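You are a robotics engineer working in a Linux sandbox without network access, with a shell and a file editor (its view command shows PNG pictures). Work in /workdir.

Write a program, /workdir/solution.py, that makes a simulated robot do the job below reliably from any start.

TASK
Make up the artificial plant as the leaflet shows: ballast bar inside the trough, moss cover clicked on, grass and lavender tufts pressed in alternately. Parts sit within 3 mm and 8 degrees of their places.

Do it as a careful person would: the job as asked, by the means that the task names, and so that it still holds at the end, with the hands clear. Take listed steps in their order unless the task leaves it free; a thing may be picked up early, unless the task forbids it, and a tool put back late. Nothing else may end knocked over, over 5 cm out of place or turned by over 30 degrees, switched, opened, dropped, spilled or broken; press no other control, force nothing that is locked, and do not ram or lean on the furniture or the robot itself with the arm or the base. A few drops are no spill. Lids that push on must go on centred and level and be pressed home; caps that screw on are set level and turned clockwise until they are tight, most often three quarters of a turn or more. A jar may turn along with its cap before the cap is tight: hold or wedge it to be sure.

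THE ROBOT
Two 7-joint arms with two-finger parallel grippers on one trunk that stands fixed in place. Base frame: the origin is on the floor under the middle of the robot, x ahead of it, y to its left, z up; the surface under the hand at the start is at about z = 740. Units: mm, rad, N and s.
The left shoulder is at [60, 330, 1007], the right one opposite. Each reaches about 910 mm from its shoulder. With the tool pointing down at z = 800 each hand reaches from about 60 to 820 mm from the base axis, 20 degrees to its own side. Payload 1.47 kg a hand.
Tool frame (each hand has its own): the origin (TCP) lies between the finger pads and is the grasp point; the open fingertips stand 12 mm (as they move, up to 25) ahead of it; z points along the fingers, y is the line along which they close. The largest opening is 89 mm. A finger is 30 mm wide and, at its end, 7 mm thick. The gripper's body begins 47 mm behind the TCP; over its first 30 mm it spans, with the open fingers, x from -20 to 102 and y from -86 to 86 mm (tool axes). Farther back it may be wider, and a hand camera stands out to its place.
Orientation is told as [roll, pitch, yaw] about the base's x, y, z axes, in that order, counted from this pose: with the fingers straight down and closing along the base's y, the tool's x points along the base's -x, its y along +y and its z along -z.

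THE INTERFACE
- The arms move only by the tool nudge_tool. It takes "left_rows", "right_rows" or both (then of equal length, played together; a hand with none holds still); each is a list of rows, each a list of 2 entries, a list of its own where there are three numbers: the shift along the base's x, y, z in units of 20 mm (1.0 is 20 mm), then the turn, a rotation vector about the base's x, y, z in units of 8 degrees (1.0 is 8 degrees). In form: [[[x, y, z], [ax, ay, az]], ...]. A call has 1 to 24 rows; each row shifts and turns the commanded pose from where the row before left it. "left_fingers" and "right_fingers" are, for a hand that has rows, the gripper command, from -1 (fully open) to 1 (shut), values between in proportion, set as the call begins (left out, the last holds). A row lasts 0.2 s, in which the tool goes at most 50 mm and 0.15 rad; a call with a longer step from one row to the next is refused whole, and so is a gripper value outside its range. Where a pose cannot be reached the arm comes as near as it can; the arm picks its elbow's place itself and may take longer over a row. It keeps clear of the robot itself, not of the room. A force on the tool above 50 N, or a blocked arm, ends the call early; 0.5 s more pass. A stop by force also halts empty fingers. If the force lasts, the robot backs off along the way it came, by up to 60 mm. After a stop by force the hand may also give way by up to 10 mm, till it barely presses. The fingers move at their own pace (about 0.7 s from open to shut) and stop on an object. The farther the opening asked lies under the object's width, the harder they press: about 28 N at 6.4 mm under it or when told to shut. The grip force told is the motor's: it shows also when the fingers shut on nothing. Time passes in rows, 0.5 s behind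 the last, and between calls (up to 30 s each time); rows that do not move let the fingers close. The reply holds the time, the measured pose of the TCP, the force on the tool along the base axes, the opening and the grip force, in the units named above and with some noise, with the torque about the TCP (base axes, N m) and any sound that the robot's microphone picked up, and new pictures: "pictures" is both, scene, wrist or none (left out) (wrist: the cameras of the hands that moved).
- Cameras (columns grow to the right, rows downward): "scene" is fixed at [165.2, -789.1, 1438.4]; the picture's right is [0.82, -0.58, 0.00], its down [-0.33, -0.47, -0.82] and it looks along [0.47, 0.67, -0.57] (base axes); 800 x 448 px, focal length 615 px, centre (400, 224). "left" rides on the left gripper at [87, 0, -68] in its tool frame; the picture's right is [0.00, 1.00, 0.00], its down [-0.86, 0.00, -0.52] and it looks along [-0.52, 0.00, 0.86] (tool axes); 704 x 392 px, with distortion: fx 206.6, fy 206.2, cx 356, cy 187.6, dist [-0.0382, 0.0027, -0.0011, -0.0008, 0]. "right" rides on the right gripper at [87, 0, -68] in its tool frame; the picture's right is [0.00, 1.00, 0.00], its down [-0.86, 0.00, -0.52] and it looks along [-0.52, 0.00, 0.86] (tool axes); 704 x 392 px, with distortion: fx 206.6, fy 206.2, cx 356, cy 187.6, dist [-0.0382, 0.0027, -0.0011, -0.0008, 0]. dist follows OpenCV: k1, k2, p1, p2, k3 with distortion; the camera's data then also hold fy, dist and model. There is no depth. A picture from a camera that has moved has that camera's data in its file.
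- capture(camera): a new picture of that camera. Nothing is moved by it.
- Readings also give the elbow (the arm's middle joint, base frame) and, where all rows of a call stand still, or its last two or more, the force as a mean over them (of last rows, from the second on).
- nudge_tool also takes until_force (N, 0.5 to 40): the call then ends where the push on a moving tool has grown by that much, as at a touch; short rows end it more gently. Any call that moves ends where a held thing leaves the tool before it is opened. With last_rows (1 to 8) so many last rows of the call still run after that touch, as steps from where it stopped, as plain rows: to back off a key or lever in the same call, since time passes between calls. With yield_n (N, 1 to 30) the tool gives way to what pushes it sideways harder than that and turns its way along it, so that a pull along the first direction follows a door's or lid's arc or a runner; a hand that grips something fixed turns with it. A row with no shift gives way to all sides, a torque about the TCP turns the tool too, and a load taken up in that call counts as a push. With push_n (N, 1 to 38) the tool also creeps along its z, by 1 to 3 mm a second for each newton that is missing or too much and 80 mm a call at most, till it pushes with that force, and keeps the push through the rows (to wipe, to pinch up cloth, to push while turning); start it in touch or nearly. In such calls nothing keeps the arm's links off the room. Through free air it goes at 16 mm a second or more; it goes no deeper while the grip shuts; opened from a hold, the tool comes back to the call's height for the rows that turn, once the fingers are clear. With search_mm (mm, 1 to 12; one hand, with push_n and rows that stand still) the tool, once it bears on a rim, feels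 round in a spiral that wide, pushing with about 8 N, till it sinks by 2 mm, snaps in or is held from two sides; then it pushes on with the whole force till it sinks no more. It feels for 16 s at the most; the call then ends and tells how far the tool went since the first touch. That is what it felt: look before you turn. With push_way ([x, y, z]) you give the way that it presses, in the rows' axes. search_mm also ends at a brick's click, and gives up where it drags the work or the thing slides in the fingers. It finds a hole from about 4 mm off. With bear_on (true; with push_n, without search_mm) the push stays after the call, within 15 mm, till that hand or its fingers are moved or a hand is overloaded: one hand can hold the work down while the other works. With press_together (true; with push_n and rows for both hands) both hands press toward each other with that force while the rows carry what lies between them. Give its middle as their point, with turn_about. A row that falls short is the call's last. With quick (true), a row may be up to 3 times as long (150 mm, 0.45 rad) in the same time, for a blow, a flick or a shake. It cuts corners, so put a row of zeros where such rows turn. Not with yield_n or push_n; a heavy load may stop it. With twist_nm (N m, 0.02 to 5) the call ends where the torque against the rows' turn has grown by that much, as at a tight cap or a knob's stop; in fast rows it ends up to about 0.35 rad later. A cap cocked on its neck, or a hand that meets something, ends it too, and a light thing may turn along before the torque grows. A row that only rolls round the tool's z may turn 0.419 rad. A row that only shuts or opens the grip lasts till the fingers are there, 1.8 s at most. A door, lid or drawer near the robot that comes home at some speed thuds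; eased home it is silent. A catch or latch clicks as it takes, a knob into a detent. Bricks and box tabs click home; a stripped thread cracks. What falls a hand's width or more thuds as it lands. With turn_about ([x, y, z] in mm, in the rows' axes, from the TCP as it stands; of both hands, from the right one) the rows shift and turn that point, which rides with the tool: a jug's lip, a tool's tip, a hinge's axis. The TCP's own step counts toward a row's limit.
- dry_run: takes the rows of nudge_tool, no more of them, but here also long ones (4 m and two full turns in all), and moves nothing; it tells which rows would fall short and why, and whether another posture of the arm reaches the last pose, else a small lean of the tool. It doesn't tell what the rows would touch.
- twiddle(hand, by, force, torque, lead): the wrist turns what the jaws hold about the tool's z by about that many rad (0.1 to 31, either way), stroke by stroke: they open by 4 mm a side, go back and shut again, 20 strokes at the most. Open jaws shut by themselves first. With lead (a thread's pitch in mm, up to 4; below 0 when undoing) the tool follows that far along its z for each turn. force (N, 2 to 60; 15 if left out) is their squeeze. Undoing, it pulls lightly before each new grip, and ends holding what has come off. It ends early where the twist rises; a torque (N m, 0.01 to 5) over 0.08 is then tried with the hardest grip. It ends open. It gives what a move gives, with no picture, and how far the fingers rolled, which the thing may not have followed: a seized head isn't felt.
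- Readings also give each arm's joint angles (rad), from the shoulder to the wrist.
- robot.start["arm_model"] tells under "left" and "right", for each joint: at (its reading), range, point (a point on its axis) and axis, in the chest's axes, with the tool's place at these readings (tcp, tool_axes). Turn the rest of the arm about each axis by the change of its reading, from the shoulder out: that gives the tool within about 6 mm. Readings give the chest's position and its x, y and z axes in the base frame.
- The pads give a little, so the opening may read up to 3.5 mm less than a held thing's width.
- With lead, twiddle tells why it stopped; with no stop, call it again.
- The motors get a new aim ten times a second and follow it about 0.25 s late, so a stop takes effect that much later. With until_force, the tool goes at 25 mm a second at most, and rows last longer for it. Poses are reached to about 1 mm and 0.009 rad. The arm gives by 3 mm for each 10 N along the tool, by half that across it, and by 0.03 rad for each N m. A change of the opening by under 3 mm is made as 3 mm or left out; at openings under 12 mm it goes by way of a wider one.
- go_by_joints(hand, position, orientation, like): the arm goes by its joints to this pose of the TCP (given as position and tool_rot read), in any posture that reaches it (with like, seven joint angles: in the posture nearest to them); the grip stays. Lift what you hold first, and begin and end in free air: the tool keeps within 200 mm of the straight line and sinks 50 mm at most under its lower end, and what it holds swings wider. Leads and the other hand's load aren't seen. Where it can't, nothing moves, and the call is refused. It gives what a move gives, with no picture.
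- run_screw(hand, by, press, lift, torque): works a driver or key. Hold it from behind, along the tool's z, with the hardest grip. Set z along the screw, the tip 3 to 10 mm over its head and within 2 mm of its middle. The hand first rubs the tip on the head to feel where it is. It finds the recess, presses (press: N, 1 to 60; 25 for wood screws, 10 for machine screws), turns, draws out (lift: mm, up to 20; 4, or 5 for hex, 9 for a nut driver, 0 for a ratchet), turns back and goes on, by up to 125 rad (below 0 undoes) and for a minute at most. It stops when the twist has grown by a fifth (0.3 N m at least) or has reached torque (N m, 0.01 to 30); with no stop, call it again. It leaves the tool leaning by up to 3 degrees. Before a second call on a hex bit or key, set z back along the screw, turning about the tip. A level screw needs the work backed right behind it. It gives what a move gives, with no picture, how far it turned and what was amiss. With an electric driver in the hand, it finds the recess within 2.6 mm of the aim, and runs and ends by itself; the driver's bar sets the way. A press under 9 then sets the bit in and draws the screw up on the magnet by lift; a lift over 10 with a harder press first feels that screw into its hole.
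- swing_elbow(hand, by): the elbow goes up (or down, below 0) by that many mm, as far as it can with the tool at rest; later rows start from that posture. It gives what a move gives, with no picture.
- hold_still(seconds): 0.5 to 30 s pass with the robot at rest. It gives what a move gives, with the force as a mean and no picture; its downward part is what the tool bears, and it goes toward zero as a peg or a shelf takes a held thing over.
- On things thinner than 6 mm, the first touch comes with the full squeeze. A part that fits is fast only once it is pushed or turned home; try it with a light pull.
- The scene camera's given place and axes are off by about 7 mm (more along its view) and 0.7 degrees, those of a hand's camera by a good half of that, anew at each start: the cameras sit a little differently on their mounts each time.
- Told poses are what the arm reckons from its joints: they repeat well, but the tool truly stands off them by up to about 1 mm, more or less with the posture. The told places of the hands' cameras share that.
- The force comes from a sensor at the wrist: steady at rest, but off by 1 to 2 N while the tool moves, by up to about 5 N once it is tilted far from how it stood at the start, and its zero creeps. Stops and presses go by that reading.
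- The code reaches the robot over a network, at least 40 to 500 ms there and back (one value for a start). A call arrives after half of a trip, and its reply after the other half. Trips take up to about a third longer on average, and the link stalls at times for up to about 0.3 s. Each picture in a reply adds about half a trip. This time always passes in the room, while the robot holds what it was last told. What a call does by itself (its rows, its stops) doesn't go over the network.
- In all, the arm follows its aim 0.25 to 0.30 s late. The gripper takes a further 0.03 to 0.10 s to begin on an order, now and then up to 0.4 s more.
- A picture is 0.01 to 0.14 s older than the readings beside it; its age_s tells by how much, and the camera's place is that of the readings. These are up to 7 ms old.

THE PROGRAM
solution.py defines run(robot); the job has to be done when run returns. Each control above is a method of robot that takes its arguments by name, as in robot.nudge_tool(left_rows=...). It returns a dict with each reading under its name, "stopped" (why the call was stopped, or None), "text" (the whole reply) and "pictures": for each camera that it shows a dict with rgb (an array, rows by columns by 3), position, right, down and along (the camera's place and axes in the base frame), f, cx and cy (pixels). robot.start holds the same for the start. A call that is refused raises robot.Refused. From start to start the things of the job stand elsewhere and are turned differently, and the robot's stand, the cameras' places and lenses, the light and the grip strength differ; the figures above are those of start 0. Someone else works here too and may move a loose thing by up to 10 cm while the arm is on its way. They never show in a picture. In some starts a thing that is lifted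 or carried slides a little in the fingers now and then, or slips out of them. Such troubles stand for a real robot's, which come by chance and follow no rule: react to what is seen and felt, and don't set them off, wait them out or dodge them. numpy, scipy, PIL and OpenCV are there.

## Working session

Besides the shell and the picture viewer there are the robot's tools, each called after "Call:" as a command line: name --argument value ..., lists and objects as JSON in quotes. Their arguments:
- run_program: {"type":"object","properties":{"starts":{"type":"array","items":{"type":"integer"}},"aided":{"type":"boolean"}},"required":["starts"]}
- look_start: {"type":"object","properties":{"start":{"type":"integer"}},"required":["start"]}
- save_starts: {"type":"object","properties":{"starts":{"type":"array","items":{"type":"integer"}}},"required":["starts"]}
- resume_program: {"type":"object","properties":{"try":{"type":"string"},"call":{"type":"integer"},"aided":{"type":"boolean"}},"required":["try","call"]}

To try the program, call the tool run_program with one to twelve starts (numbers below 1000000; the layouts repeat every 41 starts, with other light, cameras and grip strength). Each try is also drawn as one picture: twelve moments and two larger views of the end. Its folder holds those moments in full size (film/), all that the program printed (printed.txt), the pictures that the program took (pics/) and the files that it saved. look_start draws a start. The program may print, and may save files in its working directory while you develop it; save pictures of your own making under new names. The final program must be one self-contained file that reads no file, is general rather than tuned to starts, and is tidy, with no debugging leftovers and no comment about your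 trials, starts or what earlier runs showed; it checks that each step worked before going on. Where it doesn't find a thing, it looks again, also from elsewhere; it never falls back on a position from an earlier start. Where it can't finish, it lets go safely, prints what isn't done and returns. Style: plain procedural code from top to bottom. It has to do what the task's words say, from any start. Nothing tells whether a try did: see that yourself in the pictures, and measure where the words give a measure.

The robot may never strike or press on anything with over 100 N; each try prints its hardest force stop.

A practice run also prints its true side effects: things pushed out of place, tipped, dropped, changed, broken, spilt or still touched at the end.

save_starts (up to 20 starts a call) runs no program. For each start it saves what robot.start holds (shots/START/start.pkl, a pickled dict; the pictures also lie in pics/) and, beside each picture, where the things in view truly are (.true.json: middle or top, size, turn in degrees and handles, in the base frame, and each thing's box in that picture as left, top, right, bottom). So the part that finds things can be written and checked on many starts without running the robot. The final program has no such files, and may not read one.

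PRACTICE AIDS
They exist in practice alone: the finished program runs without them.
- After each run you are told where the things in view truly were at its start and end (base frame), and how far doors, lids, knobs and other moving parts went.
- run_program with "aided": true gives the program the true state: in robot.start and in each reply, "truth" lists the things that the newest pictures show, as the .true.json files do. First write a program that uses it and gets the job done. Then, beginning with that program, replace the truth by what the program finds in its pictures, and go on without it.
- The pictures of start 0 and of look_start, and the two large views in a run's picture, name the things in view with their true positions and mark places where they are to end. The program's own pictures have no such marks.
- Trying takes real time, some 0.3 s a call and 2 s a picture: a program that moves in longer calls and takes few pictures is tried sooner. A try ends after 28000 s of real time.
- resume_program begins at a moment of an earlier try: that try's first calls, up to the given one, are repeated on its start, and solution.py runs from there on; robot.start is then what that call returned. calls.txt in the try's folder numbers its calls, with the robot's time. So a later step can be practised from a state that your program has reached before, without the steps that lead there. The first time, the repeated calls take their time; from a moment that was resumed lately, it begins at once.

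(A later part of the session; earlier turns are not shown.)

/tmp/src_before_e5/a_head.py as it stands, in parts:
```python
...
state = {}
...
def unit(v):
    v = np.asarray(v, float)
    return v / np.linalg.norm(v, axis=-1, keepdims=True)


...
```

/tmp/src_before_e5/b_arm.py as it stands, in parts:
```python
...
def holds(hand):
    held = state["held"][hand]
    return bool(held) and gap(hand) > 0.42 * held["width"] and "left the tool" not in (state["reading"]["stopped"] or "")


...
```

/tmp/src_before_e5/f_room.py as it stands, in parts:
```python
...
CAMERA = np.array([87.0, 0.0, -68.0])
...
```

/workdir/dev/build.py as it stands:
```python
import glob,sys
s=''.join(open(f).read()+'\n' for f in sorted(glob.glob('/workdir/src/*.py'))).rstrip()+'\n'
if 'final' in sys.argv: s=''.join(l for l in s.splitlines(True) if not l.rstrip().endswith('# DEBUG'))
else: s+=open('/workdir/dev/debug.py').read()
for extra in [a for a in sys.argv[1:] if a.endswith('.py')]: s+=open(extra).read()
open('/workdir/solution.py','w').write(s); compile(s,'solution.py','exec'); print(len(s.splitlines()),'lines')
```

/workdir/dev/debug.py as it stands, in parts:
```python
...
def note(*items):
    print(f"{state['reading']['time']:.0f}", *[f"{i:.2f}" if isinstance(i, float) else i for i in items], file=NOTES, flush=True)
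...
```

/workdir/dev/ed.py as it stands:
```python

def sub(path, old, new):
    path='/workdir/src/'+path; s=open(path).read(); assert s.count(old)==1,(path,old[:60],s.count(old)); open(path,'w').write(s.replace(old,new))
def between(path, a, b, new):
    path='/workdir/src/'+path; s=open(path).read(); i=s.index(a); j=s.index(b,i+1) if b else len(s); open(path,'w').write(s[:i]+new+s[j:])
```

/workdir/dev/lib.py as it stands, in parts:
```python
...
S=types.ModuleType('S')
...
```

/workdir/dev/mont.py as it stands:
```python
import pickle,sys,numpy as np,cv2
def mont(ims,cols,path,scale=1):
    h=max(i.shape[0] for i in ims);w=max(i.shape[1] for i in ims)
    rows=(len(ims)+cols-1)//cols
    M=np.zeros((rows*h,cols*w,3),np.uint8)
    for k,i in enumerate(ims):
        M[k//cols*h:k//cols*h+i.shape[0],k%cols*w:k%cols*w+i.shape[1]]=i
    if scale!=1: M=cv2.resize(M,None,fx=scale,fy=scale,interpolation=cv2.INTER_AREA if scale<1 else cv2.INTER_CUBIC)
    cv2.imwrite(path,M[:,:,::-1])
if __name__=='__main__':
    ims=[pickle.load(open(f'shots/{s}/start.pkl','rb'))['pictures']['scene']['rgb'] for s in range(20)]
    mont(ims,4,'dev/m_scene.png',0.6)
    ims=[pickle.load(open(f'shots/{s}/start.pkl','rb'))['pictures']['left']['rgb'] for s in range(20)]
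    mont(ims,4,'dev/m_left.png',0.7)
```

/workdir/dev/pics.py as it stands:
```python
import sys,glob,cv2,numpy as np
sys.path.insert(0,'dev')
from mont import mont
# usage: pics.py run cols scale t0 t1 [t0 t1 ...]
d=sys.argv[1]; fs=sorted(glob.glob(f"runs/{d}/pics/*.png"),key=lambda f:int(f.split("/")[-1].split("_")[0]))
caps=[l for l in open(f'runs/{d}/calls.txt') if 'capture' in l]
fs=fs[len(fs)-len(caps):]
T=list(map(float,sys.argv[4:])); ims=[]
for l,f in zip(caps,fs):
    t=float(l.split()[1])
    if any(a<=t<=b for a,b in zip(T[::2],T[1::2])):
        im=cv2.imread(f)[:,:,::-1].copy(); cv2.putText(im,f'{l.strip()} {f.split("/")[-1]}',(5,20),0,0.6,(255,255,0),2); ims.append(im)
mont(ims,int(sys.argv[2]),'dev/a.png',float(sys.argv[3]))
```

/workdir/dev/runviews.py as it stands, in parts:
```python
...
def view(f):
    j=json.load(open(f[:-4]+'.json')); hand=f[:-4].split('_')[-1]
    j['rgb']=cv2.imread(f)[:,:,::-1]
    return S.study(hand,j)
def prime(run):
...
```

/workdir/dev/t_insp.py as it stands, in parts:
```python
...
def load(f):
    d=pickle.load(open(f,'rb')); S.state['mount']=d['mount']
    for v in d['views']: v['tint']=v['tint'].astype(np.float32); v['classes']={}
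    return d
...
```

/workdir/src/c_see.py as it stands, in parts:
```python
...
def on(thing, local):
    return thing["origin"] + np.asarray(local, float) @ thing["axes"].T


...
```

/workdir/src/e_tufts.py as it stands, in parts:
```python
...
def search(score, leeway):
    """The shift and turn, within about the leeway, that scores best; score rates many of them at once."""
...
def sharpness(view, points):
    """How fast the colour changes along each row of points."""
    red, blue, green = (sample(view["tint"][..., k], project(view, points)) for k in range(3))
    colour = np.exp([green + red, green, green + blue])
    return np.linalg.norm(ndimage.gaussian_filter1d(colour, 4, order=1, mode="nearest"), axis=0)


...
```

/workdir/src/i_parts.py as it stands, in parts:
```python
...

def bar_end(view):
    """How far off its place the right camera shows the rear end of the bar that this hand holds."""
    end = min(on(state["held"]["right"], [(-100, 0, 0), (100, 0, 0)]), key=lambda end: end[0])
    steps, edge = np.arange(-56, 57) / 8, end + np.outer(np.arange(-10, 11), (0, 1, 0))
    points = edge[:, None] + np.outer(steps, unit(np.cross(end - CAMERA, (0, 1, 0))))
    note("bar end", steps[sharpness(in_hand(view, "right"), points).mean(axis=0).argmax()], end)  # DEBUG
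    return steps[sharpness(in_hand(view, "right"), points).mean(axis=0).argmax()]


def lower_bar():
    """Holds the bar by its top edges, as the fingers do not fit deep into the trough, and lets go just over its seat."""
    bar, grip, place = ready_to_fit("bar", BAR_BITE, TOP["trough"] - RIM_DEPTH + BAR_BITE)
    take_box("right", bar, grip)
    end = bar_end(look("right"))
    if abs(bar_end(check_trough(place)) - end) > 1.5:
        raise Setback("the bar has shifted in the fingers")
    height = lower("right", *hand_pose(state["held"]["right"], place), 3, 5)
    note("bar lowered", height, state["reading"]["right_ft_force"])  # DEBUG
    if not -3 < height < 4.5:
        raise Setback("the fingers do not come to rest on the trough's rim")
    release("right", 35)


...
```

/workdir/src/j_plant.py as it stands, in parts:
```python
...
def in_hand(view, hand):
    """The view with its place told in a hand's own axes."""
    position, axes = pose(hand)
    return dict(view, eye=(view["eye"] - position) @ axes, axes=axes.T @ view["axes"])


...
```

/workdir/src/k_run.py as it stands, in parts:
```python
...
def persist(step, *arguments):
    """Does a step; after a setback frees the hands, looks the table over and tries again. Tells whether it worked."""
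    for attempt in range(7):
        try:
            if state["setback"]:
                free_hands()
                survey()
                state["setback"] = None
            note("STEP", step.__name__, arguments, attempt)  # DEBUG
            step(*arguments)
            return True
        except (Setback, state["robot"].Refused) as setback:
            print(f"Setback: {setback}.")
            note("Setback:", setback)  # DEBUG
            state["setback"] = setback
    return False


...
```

View /workdir/dev/a.png

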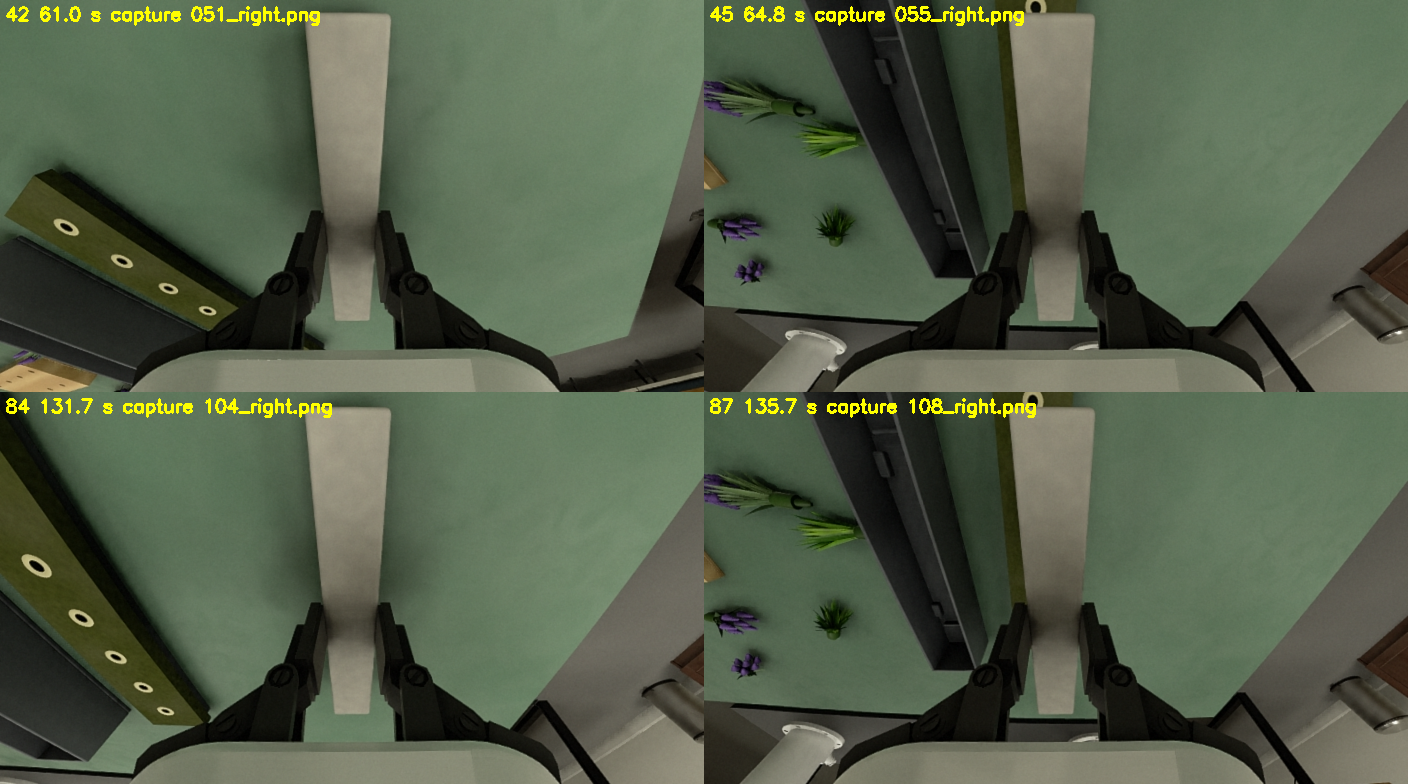

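```bash
cd /workdir && grep -h "bar seated" runs/02[4-9]_*/notes.txt runs/03*/notes.txt | python3 -c "
import sys,re,numpy as np
R=np.array([[float(x) for x in re.findall(r'-?\d+\.\d*',l)] for l in sys.stdin]); np.set_printoptions(precision=2,suppress=True)
print(len(R)); print(np.sort(np.abs(R[:,0]))[-8:], np.sort(np.abs(R[:,1]))[-8:], np.sort(np.abs(R[:,5]))[-5:], np.sort(R[:,6])[:8])"
grep -hE "^[0-9]+ calibrate" runs/02[4-9]_*/notes.txt runs/03*/notes.txt | sed 's/.*\] \([0-9]*\) \([0-9.]*\) <.*/\1 \2/' | python3 -c "
import sys,numpy as np
R=np.array([[float(x) for x in l.split()] for l in sys.stdin]); print(len(R), np.sort(R[:,0])[:10], np.sort(R[:,1])[-10:])"
grep -h "Setback" runs/02[49]_*/notes.txt runs/03[12]*/notes.txt | cut -d' ' -f3- | sed 's/grass\|lavender/tuft/' | sort | uniq -c | sort -rn
grep -h "bar lowered" runs/02[4-9]_*/notes.txt runs/03*/notes.txt | awk '{print $4}' | sort -n | sed -n '1,3p;$p'; grep -h "trough aside" runs/02[4-9]_*/notes.txt runs/03*/notes.txt | awk '{print $NF}' | sort -n | head -8 | tr '\n' ' '
```

```text
63
[1.17 1.21 1.29 1.33 1.35 1.45 1.49 1.64] [1.36 1.38 1.48 1.51 1.59 1.71 1.85 1.85] [0.67 0.72 0.75 0.81 0.97] [1. 1. 1. 1. 1. 1. 1. 1.]
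119 [13. 13. 13. 14. 14. 15. 15. 15. 15. 15.] [0.19 0.19 0.2  0.2  0.2  0.2  0.21 0.22 0.22 0.25]
     27 the bar has shifted in the fingers
     20 the tuft slipped out of the right hand
     19 the tuft slipped out of the left hand
     12 no tuft tuft is to be seen
     11 the tuft does not sit well in the right hand
     10 the fingers did not shut on the tuft
      6 the bar slipped out of the right hand
      3 the cover slipped out of the right hand
      2 the fingers did not shut on the bar
      2 the cover has shifted in the fingers
      1 there is no room for the hands to meet
      1 the tuft tuft is not where it was
      1 the tuft does not snap in
      1 the tuft does not find its seat
      1 the trough has been moved
      1 the socket is out of reach
      1 the planter slipped out of the right hand
      1 the fingers did not shut on the cover
      1 something is in the way of the fingers at the tuft
      1 something is in the way of the fingers at the cover
      1 something is in the way of the fingers at the bar
-0.60
-0.40
-0.40
2.00
0.85 0.90 0.91 0.93 0.93 0.95 0.95 0.95 
```

```bash
cd /workdir && cat dev/runviews.py dev/lib.py; for s in 153 157 160 151; do echo == $s; grep -B7 -E "Setback: (no lav|the tuft does not sit|something is in|the lavender tuft is not)" runs/032_start$s/notes.txt | cut -c1-330; done
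```

```text
import glob,json,cv2,numpy as np,re
from lib import S,reset
def pics(run):
    fs=sorted(glob.glob(f"/workdir/runs/{run}/pics/*.png"),key=lambda f:int(f.split("/")[-1].split("_")[0]))[3:]
    caps=[float(l.split()[1]) for l in open(f'/workdir/runs/{run}/calls.txt') if 'capture' in l]
    return list(zip(caps,fs))
def view(f):
    j=json.load(open(f[:-4]+'.json')); hand=f[:-4].split('_')[-1]
    j['rgb']=cv2.imread(f)[:,:,::-1]
    return S.study(hand,j)
def prime(run):
    reset()
    P=pics(run)
    for t,f in P[:4]: view(f)
    for l in open(f'/workdir/runs/{run}/notes.txt'):
        m=re.match(r'\d+ calibrate (\w+) \[(.*?)\]',l)
        if m: S.state['mount'][m[1]]=np.array(m[2].split(),float)
    return P
import glob,sys,types
S=types.ModuleType('S')
def build(pattern='/workdir/src/*.py'):
    return ''.join(open(f).read() for f in sorted(glob.glob(pattern)))
open('/tmp/S.py','w').write(build()+open('/workdir/dev/debug.py').read())
sys.path.insert(0,'/tmp')
import os; cwd=os.getcwd(); os.chdir("/tmp"); import S; os.chdir(cwd); S.NOTES=sys.stdout
import numpy as np
def reset():
    S.state.update(dice=np.random.default_rng(0),table={},mount={h:np.zeros(6) for h in S.HANDS})
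== 153
1066 grasp left lavender 14.10 [-0.44 -0.46  0.33]
1073 stopped stopped in row 23 (left hand): the held thing left the tool; the commanded  0.00 [499.2  55.3 836. ]
1073 Setback: the lavender slipped out of the left hand
1108 box <planter [ 607.7 -385.   799.5] h89.5> 0.91
1108 box <rack [548.9 247.1 757. ] h90.3> 1.00
1108 survey <leaflet [824.5  41.2 871.7] h87.0> <planter [ 605.9 -381.2  799.5] h89.7> <rack [548.9 247.1 757. ] h90.3> <g [ 605.3 -498.2  832. ] h0 s90 q0.00> <g [ 605.7 -420.2  832. ] h0 s90 q0.00> <g [ 606.1 -342.2  832. ] h0 s90 q0.00> <g [ 606.5 -264.2  832. ] h0 s90 q0.00> <l [ 605.5 -459.2  832. ] h0 s90 q0.00> <l [ 605.9
1108 STEP plant (5,) 2
1108 Setback: no lavender tuft is to be seen
== 157
735 received 70.00 31.20 [-2.8, -0.9, 0.9]
761 peg fit [array([-0.2, -0.2, -0.4, -0.1]), array([-0.1,  0. ,  0. , -1.2]), array([-0.1, -0.1, -0.3,  0.1]), array([0.3, 0.2, 0.1, 0.7])] [-0.06  6.45]
761 inspect [-3.66  2.49 69.87] [-2.71  0.83 24.91] 3 None
771 socket 6 [-0.08 -0.01  0.  ] [6] 0.00
771 alike 0.42
794 peg fit [array([-0.2, -0.2, -0.5, -0.1]), array([ 1.5,  0.1,  0.1, -1. ]), array([-0.4, -0.1, -0.3,  0.1]), array([2.7, 0.3, 0.1, 1.8])] [0.03 5.39]
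794 inspect [-2.64  3.39 90.58] [-2.04  1.25 45.63] 3 None
794 Setback: the tuft does not sit well in the right hand
--
1229 received 67.00 31.50 [-2.3, -1.6, -0.5]
1255 peg fit [array([ 0. ,  0.2, -0.6,  0. ]), array([ 0.1, -0.1,  0.1,  0.5]), array([-0. ,  0. ,  0. , -0.2]), array([ 0.1, -0. , -0. , -0.2])] [-0.   -2.92]
1255 inspect [-1.53  0.4  72.37] [-1.89  0.12 27.38] 3 None
1265 socket 3 [-0.36 -0.3   0.  ] [3, 5] 0.05
1265 alike -0.19
1288 peg fit [array([ 0. , -0. ,  0.2,  0. ]), array([-0.5,  0.2,  0.4, -0.1]), array([ 0.3, -0.2,  0.5, -0. ]), array([-0.3,  0.2,  1. ,  0.1])] [-0.28 -2.6 ]
1288 inspect [-5.28 -4.7  45.73] [-3.53 -1.11  0.9 ] 3 None
1288 Setback: the tuft does not sit well in the right hand
== 160
800 press 17 ['heard: snap'] [ 620.  -304.7  852.7] [-6.1, -0.2, 16.8]
807 STEP plant (6,) 0
807 chosen <g [673.5 285.7 785.6] h-161 s-80 q0.27> left True 11.25 34
820 rivals ('<g [645.7 270.9 786.6] h-132 s-78 q0.22>', array([-0.04])) ('<g [661.3 293.8 762. ] h-106 s-7 q0.17>', array([-0.03]))
820 examine <l [712.  183.1 752.2] h125 s10 q0.59> <l [664.7 333.6 764.6] h31 s-10 q1.49> <g [672.4 302.6 760.9] h-87 s-16 q0.58>
820 chosen <g [672.4 302.6 760.9] h-87 s-16 q0.58> left False 20.28 52
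835 touch [2.95 0.42 8.48]
835 Setback: something is in the way of the fingers at the grass
== 151
903 socket 1 [ 0.59 -2.01  0.  ] [1] 0.01
903 alike 0.95
914 feel [ 2.19  1.3  -0.06] [1.62 1.78 1.66]
916   pushed [ 2.6   1.71 10.24]
918 press 17 ['heard: snap'] [ 479.3 -298.3  856.4] [-5.5, -1.6, 17.4]
924 STEP plant (3,) 0
924 chosen <l [430.9 195.4 752.9] h140 s11 q1.49> left True 1.49 34
933 Setback: the lavender tuft is not where it was
```

```bash
cd /workdir && grep -A6 "no lavender tuft" runs/032_start153/notes.txt | cut -c1-200; grep -E "^11[2-4][0-9] survey" runs/032_start153/notes.txt | cut -c1-330; python3 dev/pics.py 032_start153 2 1 1075 1108
```

```text
1108 Setback: no lavender tuft is to be seen
1135 box <planter [ 606.4 -381.7  799.5] h89.8> 0.97
1135 box <rack [549.5 248.1 757. ] h90.6> 1.00
1135 survey <leaflet [824.5  37.2 871.7] h87.0> <planter [ 605.9 -381.3  799.5] h89.9> <rack [549.5 248.1 757. ] h90.6> <l [272.1  -3.6 752.2] h-122 s10 q0.27> <g [ 605.7 -498.3  832. ] h0 s90 q0.00> 
1135 STEP plant (5,) 3
1135 chosen <l [272.1  -3.6 752.2] h-122 s10 q0.27> left True 1.33 34
1144 examine <l [267.   -3.4 752.9] h-123 s11 q1.82>
1135 survey <leaflet [824.5  37.2 871.7] h87.0> <planter [ 605.9 -381.3  799.5] h89.9> <rack [549.5 248.1 757. ] h90.6> <l [272.1  -3.6 752.2] h-122 s10 q0.27> <g [ 605.7 -498.3  832. ] h0 s90 q0.00> <g [ 605.9 -420.3  832. ] h0 s90 q0.00> <g [ 606.  -342.3  832. ] h0 s90 q0.00> <g [ 606.1 -264.3  832. ] h0 s90 q0.00> <l [ 605.8
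```

View /workdir/dev/a.png

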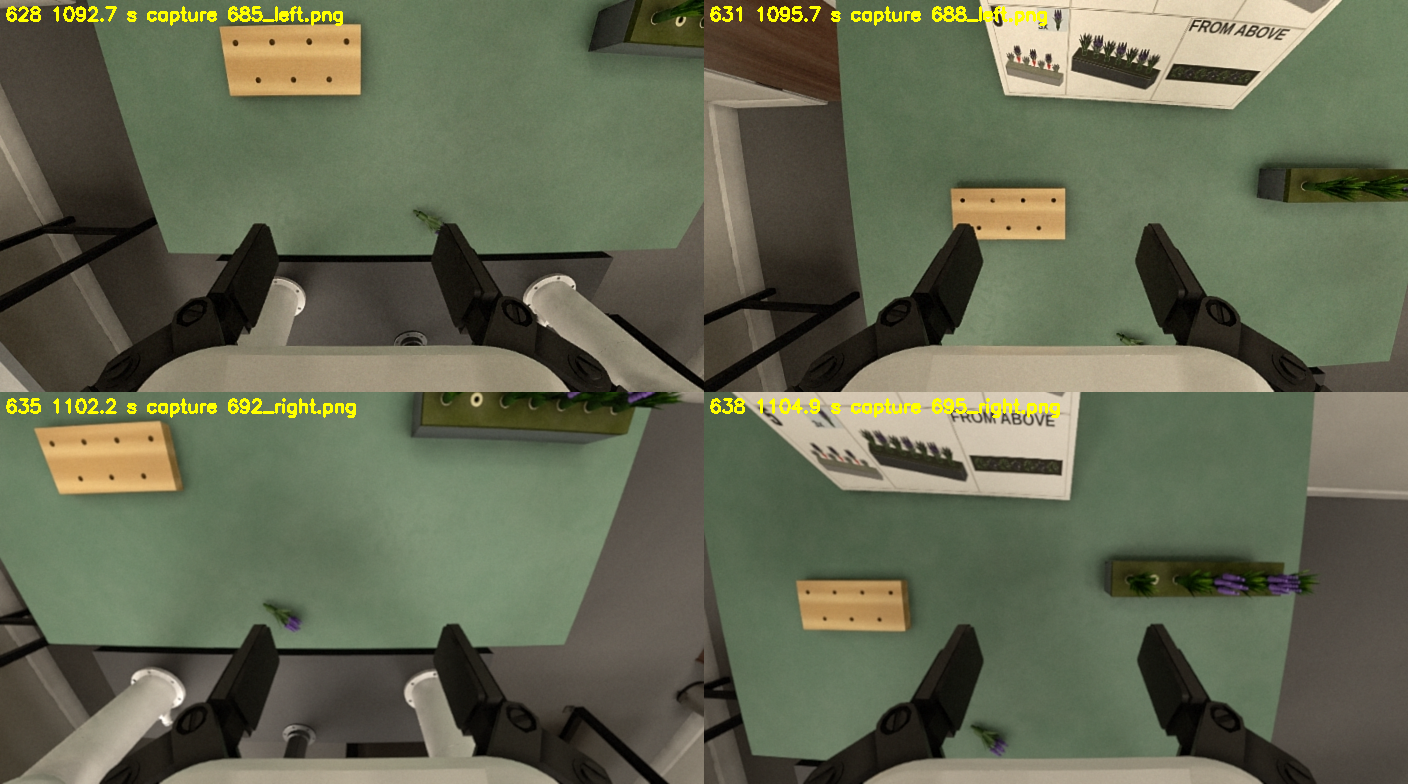

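```bash
cd /workdir && cat > /tmp/e.py <<'EOF'
import sys; sys.path.insert(0,'/workdir/dev')
from ed import *
between('i_parts.py','def bar_end','def lower_bar','''def bar_end(view):
    """How far off its place the right camera shows the rear end of the bar that this hand holds.

    Going outward from the bar, that is the first clear edge; those of the room behind it may be sharper.
    """
    end = min(on(state["held"]["right"], [(-100, 0, 0), (100, 0, 0)]), key=lambda end: end[0])
    steps, edge = np.arange(-56, 57) / 8, end + np.outer(np.arange(-10, 11), (0, 1, 0))
    points = edge[:, None] + np.outer(steps, unit(np.cross(end - CAMERA, (0, 1, 0))))
    profile = sharpness(in_hand(view, "right"), points).mean(axis=0)
    first = np.argmax((profile > 0.3 * profile.max()) & (profile >= np.r_[profile[1:], 0]))
    note("bar end", steps[first], end)  # DEBUG
    return steps[first]


''')
sub('i_parts.py','- end) > 1.5:','- end) > 1.5 + state["attempt"]:')
sub('k_run.py','''    for attempt in range(7):
        try:''','''    for state["attempt"] in range(7):
        try:''')
sub('k_run.py','arguments, attempt)','arguments, state["attempt"])')
EOF
python3 /tmp/e.py; cat > dev/t_end.py <<'EOF'
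import sys,glob,re; sys.path.insert(0,'/workdir/dev')
from runviews import *
np.set_printoptions(precision=2,suppress=True,linewidth=220)
S.note=lambda *a:None
for d in sorted(glob.glob('/workdir/runs/032_*')+glob.glob('/workdir/runs/031_*')+glob.glob('/workdir/runs/029_*')):
    run=d.split('/')[-1]; P=prime(run); out=[]
    for l in open(d+'/notes.txt'):
        if 'bar end' in l or ('in hand' in l and 'None None' in l):
            t=float(l.split()[0]); end=np.array(re.search(r'\[(.*?)\]',l)[1].split(),float) if 'bar end' in l else np.array([-100,0,19.3])
            f=min(P,key=lambda p:abs(p[0]-t))[1]; v=view(f)
            ax=np.array([[0,-.857,-.515],[1,0,0],[0,-.515,.857]])
            j=json.load(open(f[:-4]+'.json'))
            S.in_hand=lambda view,hand: dict(view,eye=S.CAMERA,axes=ax)
            S.state['held']={'right':dict(origin=end+(100,0,0),axes=np.eye(3))}
            out.append(S.bar_end(v))
    print(run,np.array(out))
EOF
python3 dev/t_end.py
```

```text
029_start127 [-0.88]
029_start128 [0.88 0.12]
029_start129 [-1.25]
029_start130 [0.62]
029_start131 [1.5]
029_start132 [0.]
029_start133 [-3.88 -3.75 -4.75 -2.5  -4.   -2.5 ]
029_start134 [3.25]
029_start135 [1.   1.12 4.88 1.62 2.  ]
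029_start136 [0.75]
029_start137 [0.75]
029_start138 [-0.25 -0.5 ]
031_start139 [0.75]
031_start140 [-0.38]
031_start141 [-5.38]
031_start142 [-0.25]
031_start143 [-0.62]
031_start144 [ 0.62 -0.25  0.12  0.12]
031_start145 [-1.62  1.75  2.    3.25]
031_start146 [-0.25]
031_start147 [0.25]
031_start148 [1.12]
031_start149 [2.5]
031_start150 [-0.5]
032_start151 [-0.62 -0.62]
032_start152 [ 0.38 -3.12  0.88  0.88]
032_start153 [-1.   -0.75]
032_start154 [ 0.12 -1.5  -0.25 -0.5  -0.38]
032_start155 [-1. -1.]
032_start156 [-0.75 -0.75]
032_start157 [1.62 1.75 1.62]
032_start158 [-0.5  -0.5  -0.75 -0.75 -1.   -1.12 -1.38 -1.38 -1.38 -1.38 -1.12 -1.12 -0.75 -0.75]
032_start159 [-0.62 -0.5 ]
032_start160 [-1.25 -1.  ]
032_start161 [-0.62 -0.75]
032_start162 [-0.88 -0.88]
```

```bash
cd /workdir && cat > /tmp/e.py <<'EOF'
import sys; sys.path.insert(0,'/workdir/dev')
from ed import *
sub('k_run.py','''    for state["attempt"] in range(7):
        try:''','''    for attempt in range(7):
        state["attempt"] = attempt
        try:''')
sub('k_run.py','arguments, state["attempt"])','arguments, attempt)')
EOF
python3 /tmp/e.py; cat > dev/drops.py <<'EOF'
import glob,re,sys,numpy as np
for d in sorted(sum([glob.glob(f'/workdir/runs/{r}_*') for r in sys.argv[1:]],[])):
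    L=open(d+'/notes.txt').read().splitlines(); t0={}; last=''
    for i,l in enumerate(L):
        w=l.split()
        if w[1]=='grasp': t0[w[2]]=float(w[0])
        if w[1]=='received': t0['right']=float(w[0])
        if 'slipped out' in l:
            hand=w[-2]; pos=re.findall(r'\[(.*?)\]',L[i-1])[-1] if 'stopped' in L[i-1] else '?'
            nxt=next((m for m in L[i:] if m.split()[1]=='survey'),'')
            prev=next((m for m in L[:i][::-1] if m.split()[1]=='survey'),'')
            T=lambda s:[(k,np.array(p.split(),float),q) for k,p,q in re.findall(r'<([gl]) \[(.*?)\] h-?\d+ (s-?\d+) q(?!0.00)',s)]
            new=[(k,p.round(),q) for k,p,q in T(nxt) if all(np.linalg.norm(p-pp)>25 for _,pp,_ in T(prev))]
            print(d[-12:],w[3][:5],hand[0],f'{float(w[0])-t0[hand]:.0f}s',L[i-2].split()[1],'at',pos.split(),'->',*[f'{k}{p}{q}' for k,p,q in new])
EOF
python3 dev/drops.py 024 029 030 031 032 | tr -d "'," | cut -c1-170
```

```text
024_start100 grass r 20s received at [474.6 5.2 940.1] -> g[510. -26. 752.]s10
024_start100 laven r 12s received at [475.7 0.4 947.8] ->
024_start103 grass l 3s grasp at [642.1 -112.5 800.5] ->
024_start103 grass l 3s grasp at [629.8 -107.8 827.8] -> g[ 669. -177.  752.]s9
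024_start103 laven r 37s inspect at [437.8 -79.6 962.9] ->
029_start128 cover r 2s grasp at [509.7 -351.6 845.8] ->
029_start128 grass l 7s grasp at [400.3 35.3 834.3] -> g[426.   6. 752.]s9 g[638. 240. 840.]s-79
029_start128 laven l 6s grasp at [474.5 40.2 845.3] -> l[471. 124. 752.]s10
029_start129 bar r 1s grasp at [698.2 -411.5 860.5] -> g[527. 228. 752.]s9
029_start129 grass r 11s received at [472.8 0.4 944.4] -> g[485. -61. 752.]s10
029_start129 grass r 10s received at [473.1 3.1 921.7] -> g[423.  40. 752.]s11
029_start129 grass l 6s grasp at [472.4 37.7 843.] -> g[615.  50. 752.]s9
029_start129 grass l 4s grasp at [581.9 1.7 827.1] -> g[570. -96. 752.]s8
029_start129 grass r 11s received at [473.7 -0.4 940.8] -> g[ 413. -192.  752.]s10
029_start129 laven l 5s grasp at [449.4 82.6 837.1] -> l[508.  37. 752.]s10
029_start130 bar r 2s grasp at [473.6 -498.6 840.] ->
029_start132 laven l 7s grasp at [471.3 40.9 841.8] -> l[ 277. -160.  752.]s9
029_start135 bar r 13s Setback: at [560.5 -419.9 860.4] ->
029_start137 cover r 3s grasp at [626.3 -248.2 917.8] -> g[627. 286. 805.]s-76
029_start137 laven r 10s received at [472.7 0.7 918.7] -> l[498. 127. 752.]s9
029_start137 laven l 5s grasp at [576.2 186.7 834.2] -> l[455. 148. 752.]s10
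029_start137 laven r 8s received at [473.9 5.9 895.2] -> l[442. -62. 752.]s10
030_start128 laven r 38s inspect at [511.5 -262.7 963.8] -> l[ 507. -265.  752.]s10
030_start133 grass l 9s grasp at [472.3 34.9 844.] -> g[ 306. -172.  752.]s10
030_start133 grass r 12s received at [478.2 5.3 945.8] -> g[475. -10. 752.]s10
030_start133 laven r 32s inspect at [506.5 -174.8 966.5] -> l[ 549. -155.  753.]s10
030_start135 plant r 3s grasp at [569.7 -187.6 834.7] ->
031_start141 grass r 39s alike at [429.7 -233.7 900.2] -> g[ 293. -197.  752.]s9 l[574. 224. 797.]s88
031_start141 laven l 5s grasp at [531.2 226.1 861.8] -> l[543. 219. 766.]s17
031_start145 bar r 7s grasp at [440.5 -94.2 890.5] -> g[447.  31. 756.]s1
031_start145 laven r 34s inspect at [491.4 -135. 959.7] -> l[466. -79. 752.]s9
031_start146 grass r 34s inspect at [536.7 -273.2 932.1] -> g[ 508. -221.  752.]s10
031_start146 laven l 4s grasp at [572.6 426.8 826.7] -> l[624. 411. 752.]s10
031_start147 grass r 37s inspect at [525.1 -197.3 956.9] -> g[ 513. -187.  752.]s10
031_start150 grass r 12s received at [474. 2.1 944.9] -> g[509. -49. 752.]s11
031_start150 laven r 11s received at [474.1 1.7 928.1] -> l[540. -42. 752.]s10
032_start151 grass r 10s received at [473.7 2.2 929.2] -> g[397.  85. 753.]s9
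032_start151 grass l 4s grasp at [407.7 78.1 828.3] -> g[398. 175. 752.]s10
032_start151 laven l 6s grasp at [500.8 185. 849.2] -> l[516. 136. 757.]s11
032_start151 laven l 6s grasp at [472.8 45.9 831.9] -> l[456.  92. 752.]s9
032_start151 laven r 8s received at [473. -0.6 895.7] -> l[ 383. -194.  752.]s10
032_start152 cover r 3s grasp at [669.7 -134.7 837.2] ->
032_start152 grass r 8s received at [477.7 3.4 908.8] -> g[410. -36. 752.]s9
032_start152 grass r 33s inspect at [405.2 -122. 962.9] -> g[ 670. -247.  752.]s9
032_start153 laven l 5s grasp at [576.8 116.3 831.5] -> l[555.  30. 752.]s10
032_start153 laven l 8s grasp at [439.3 55.7 839.4] -> l[580. 108. 752.]s9
032_start153 laven l 7s grasp at [499.2 55.3 836.] ->
032_start154 bar r 4s bar at [500.5 -480.8 851.2] ->
032_start154 grass l 2s grasp at [377.6 177.8 794.9] -> g[369. 164. 752.]s10
032_start155 plant r 3s grasp at [626.1 -145.2 834.6] ->
032_start157 bar r 5s bar at [639.8 -288.6 848.] ->
032_start157 grass l 5s grasp at [602.2 256.8 827.9] -> g[525. 260. 752.]s10
032_start160 grass r 35s received at [474.3 59.2 915.9] -> g[674. 286. 786.]s-80
032_start160 laven r 9s received at [475. 0.4 894.3] -> l[ 404. -263.  752.]s10
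```

```bash
cd /workdir && python3 dev/build.py
```

```text
1944 lines
```

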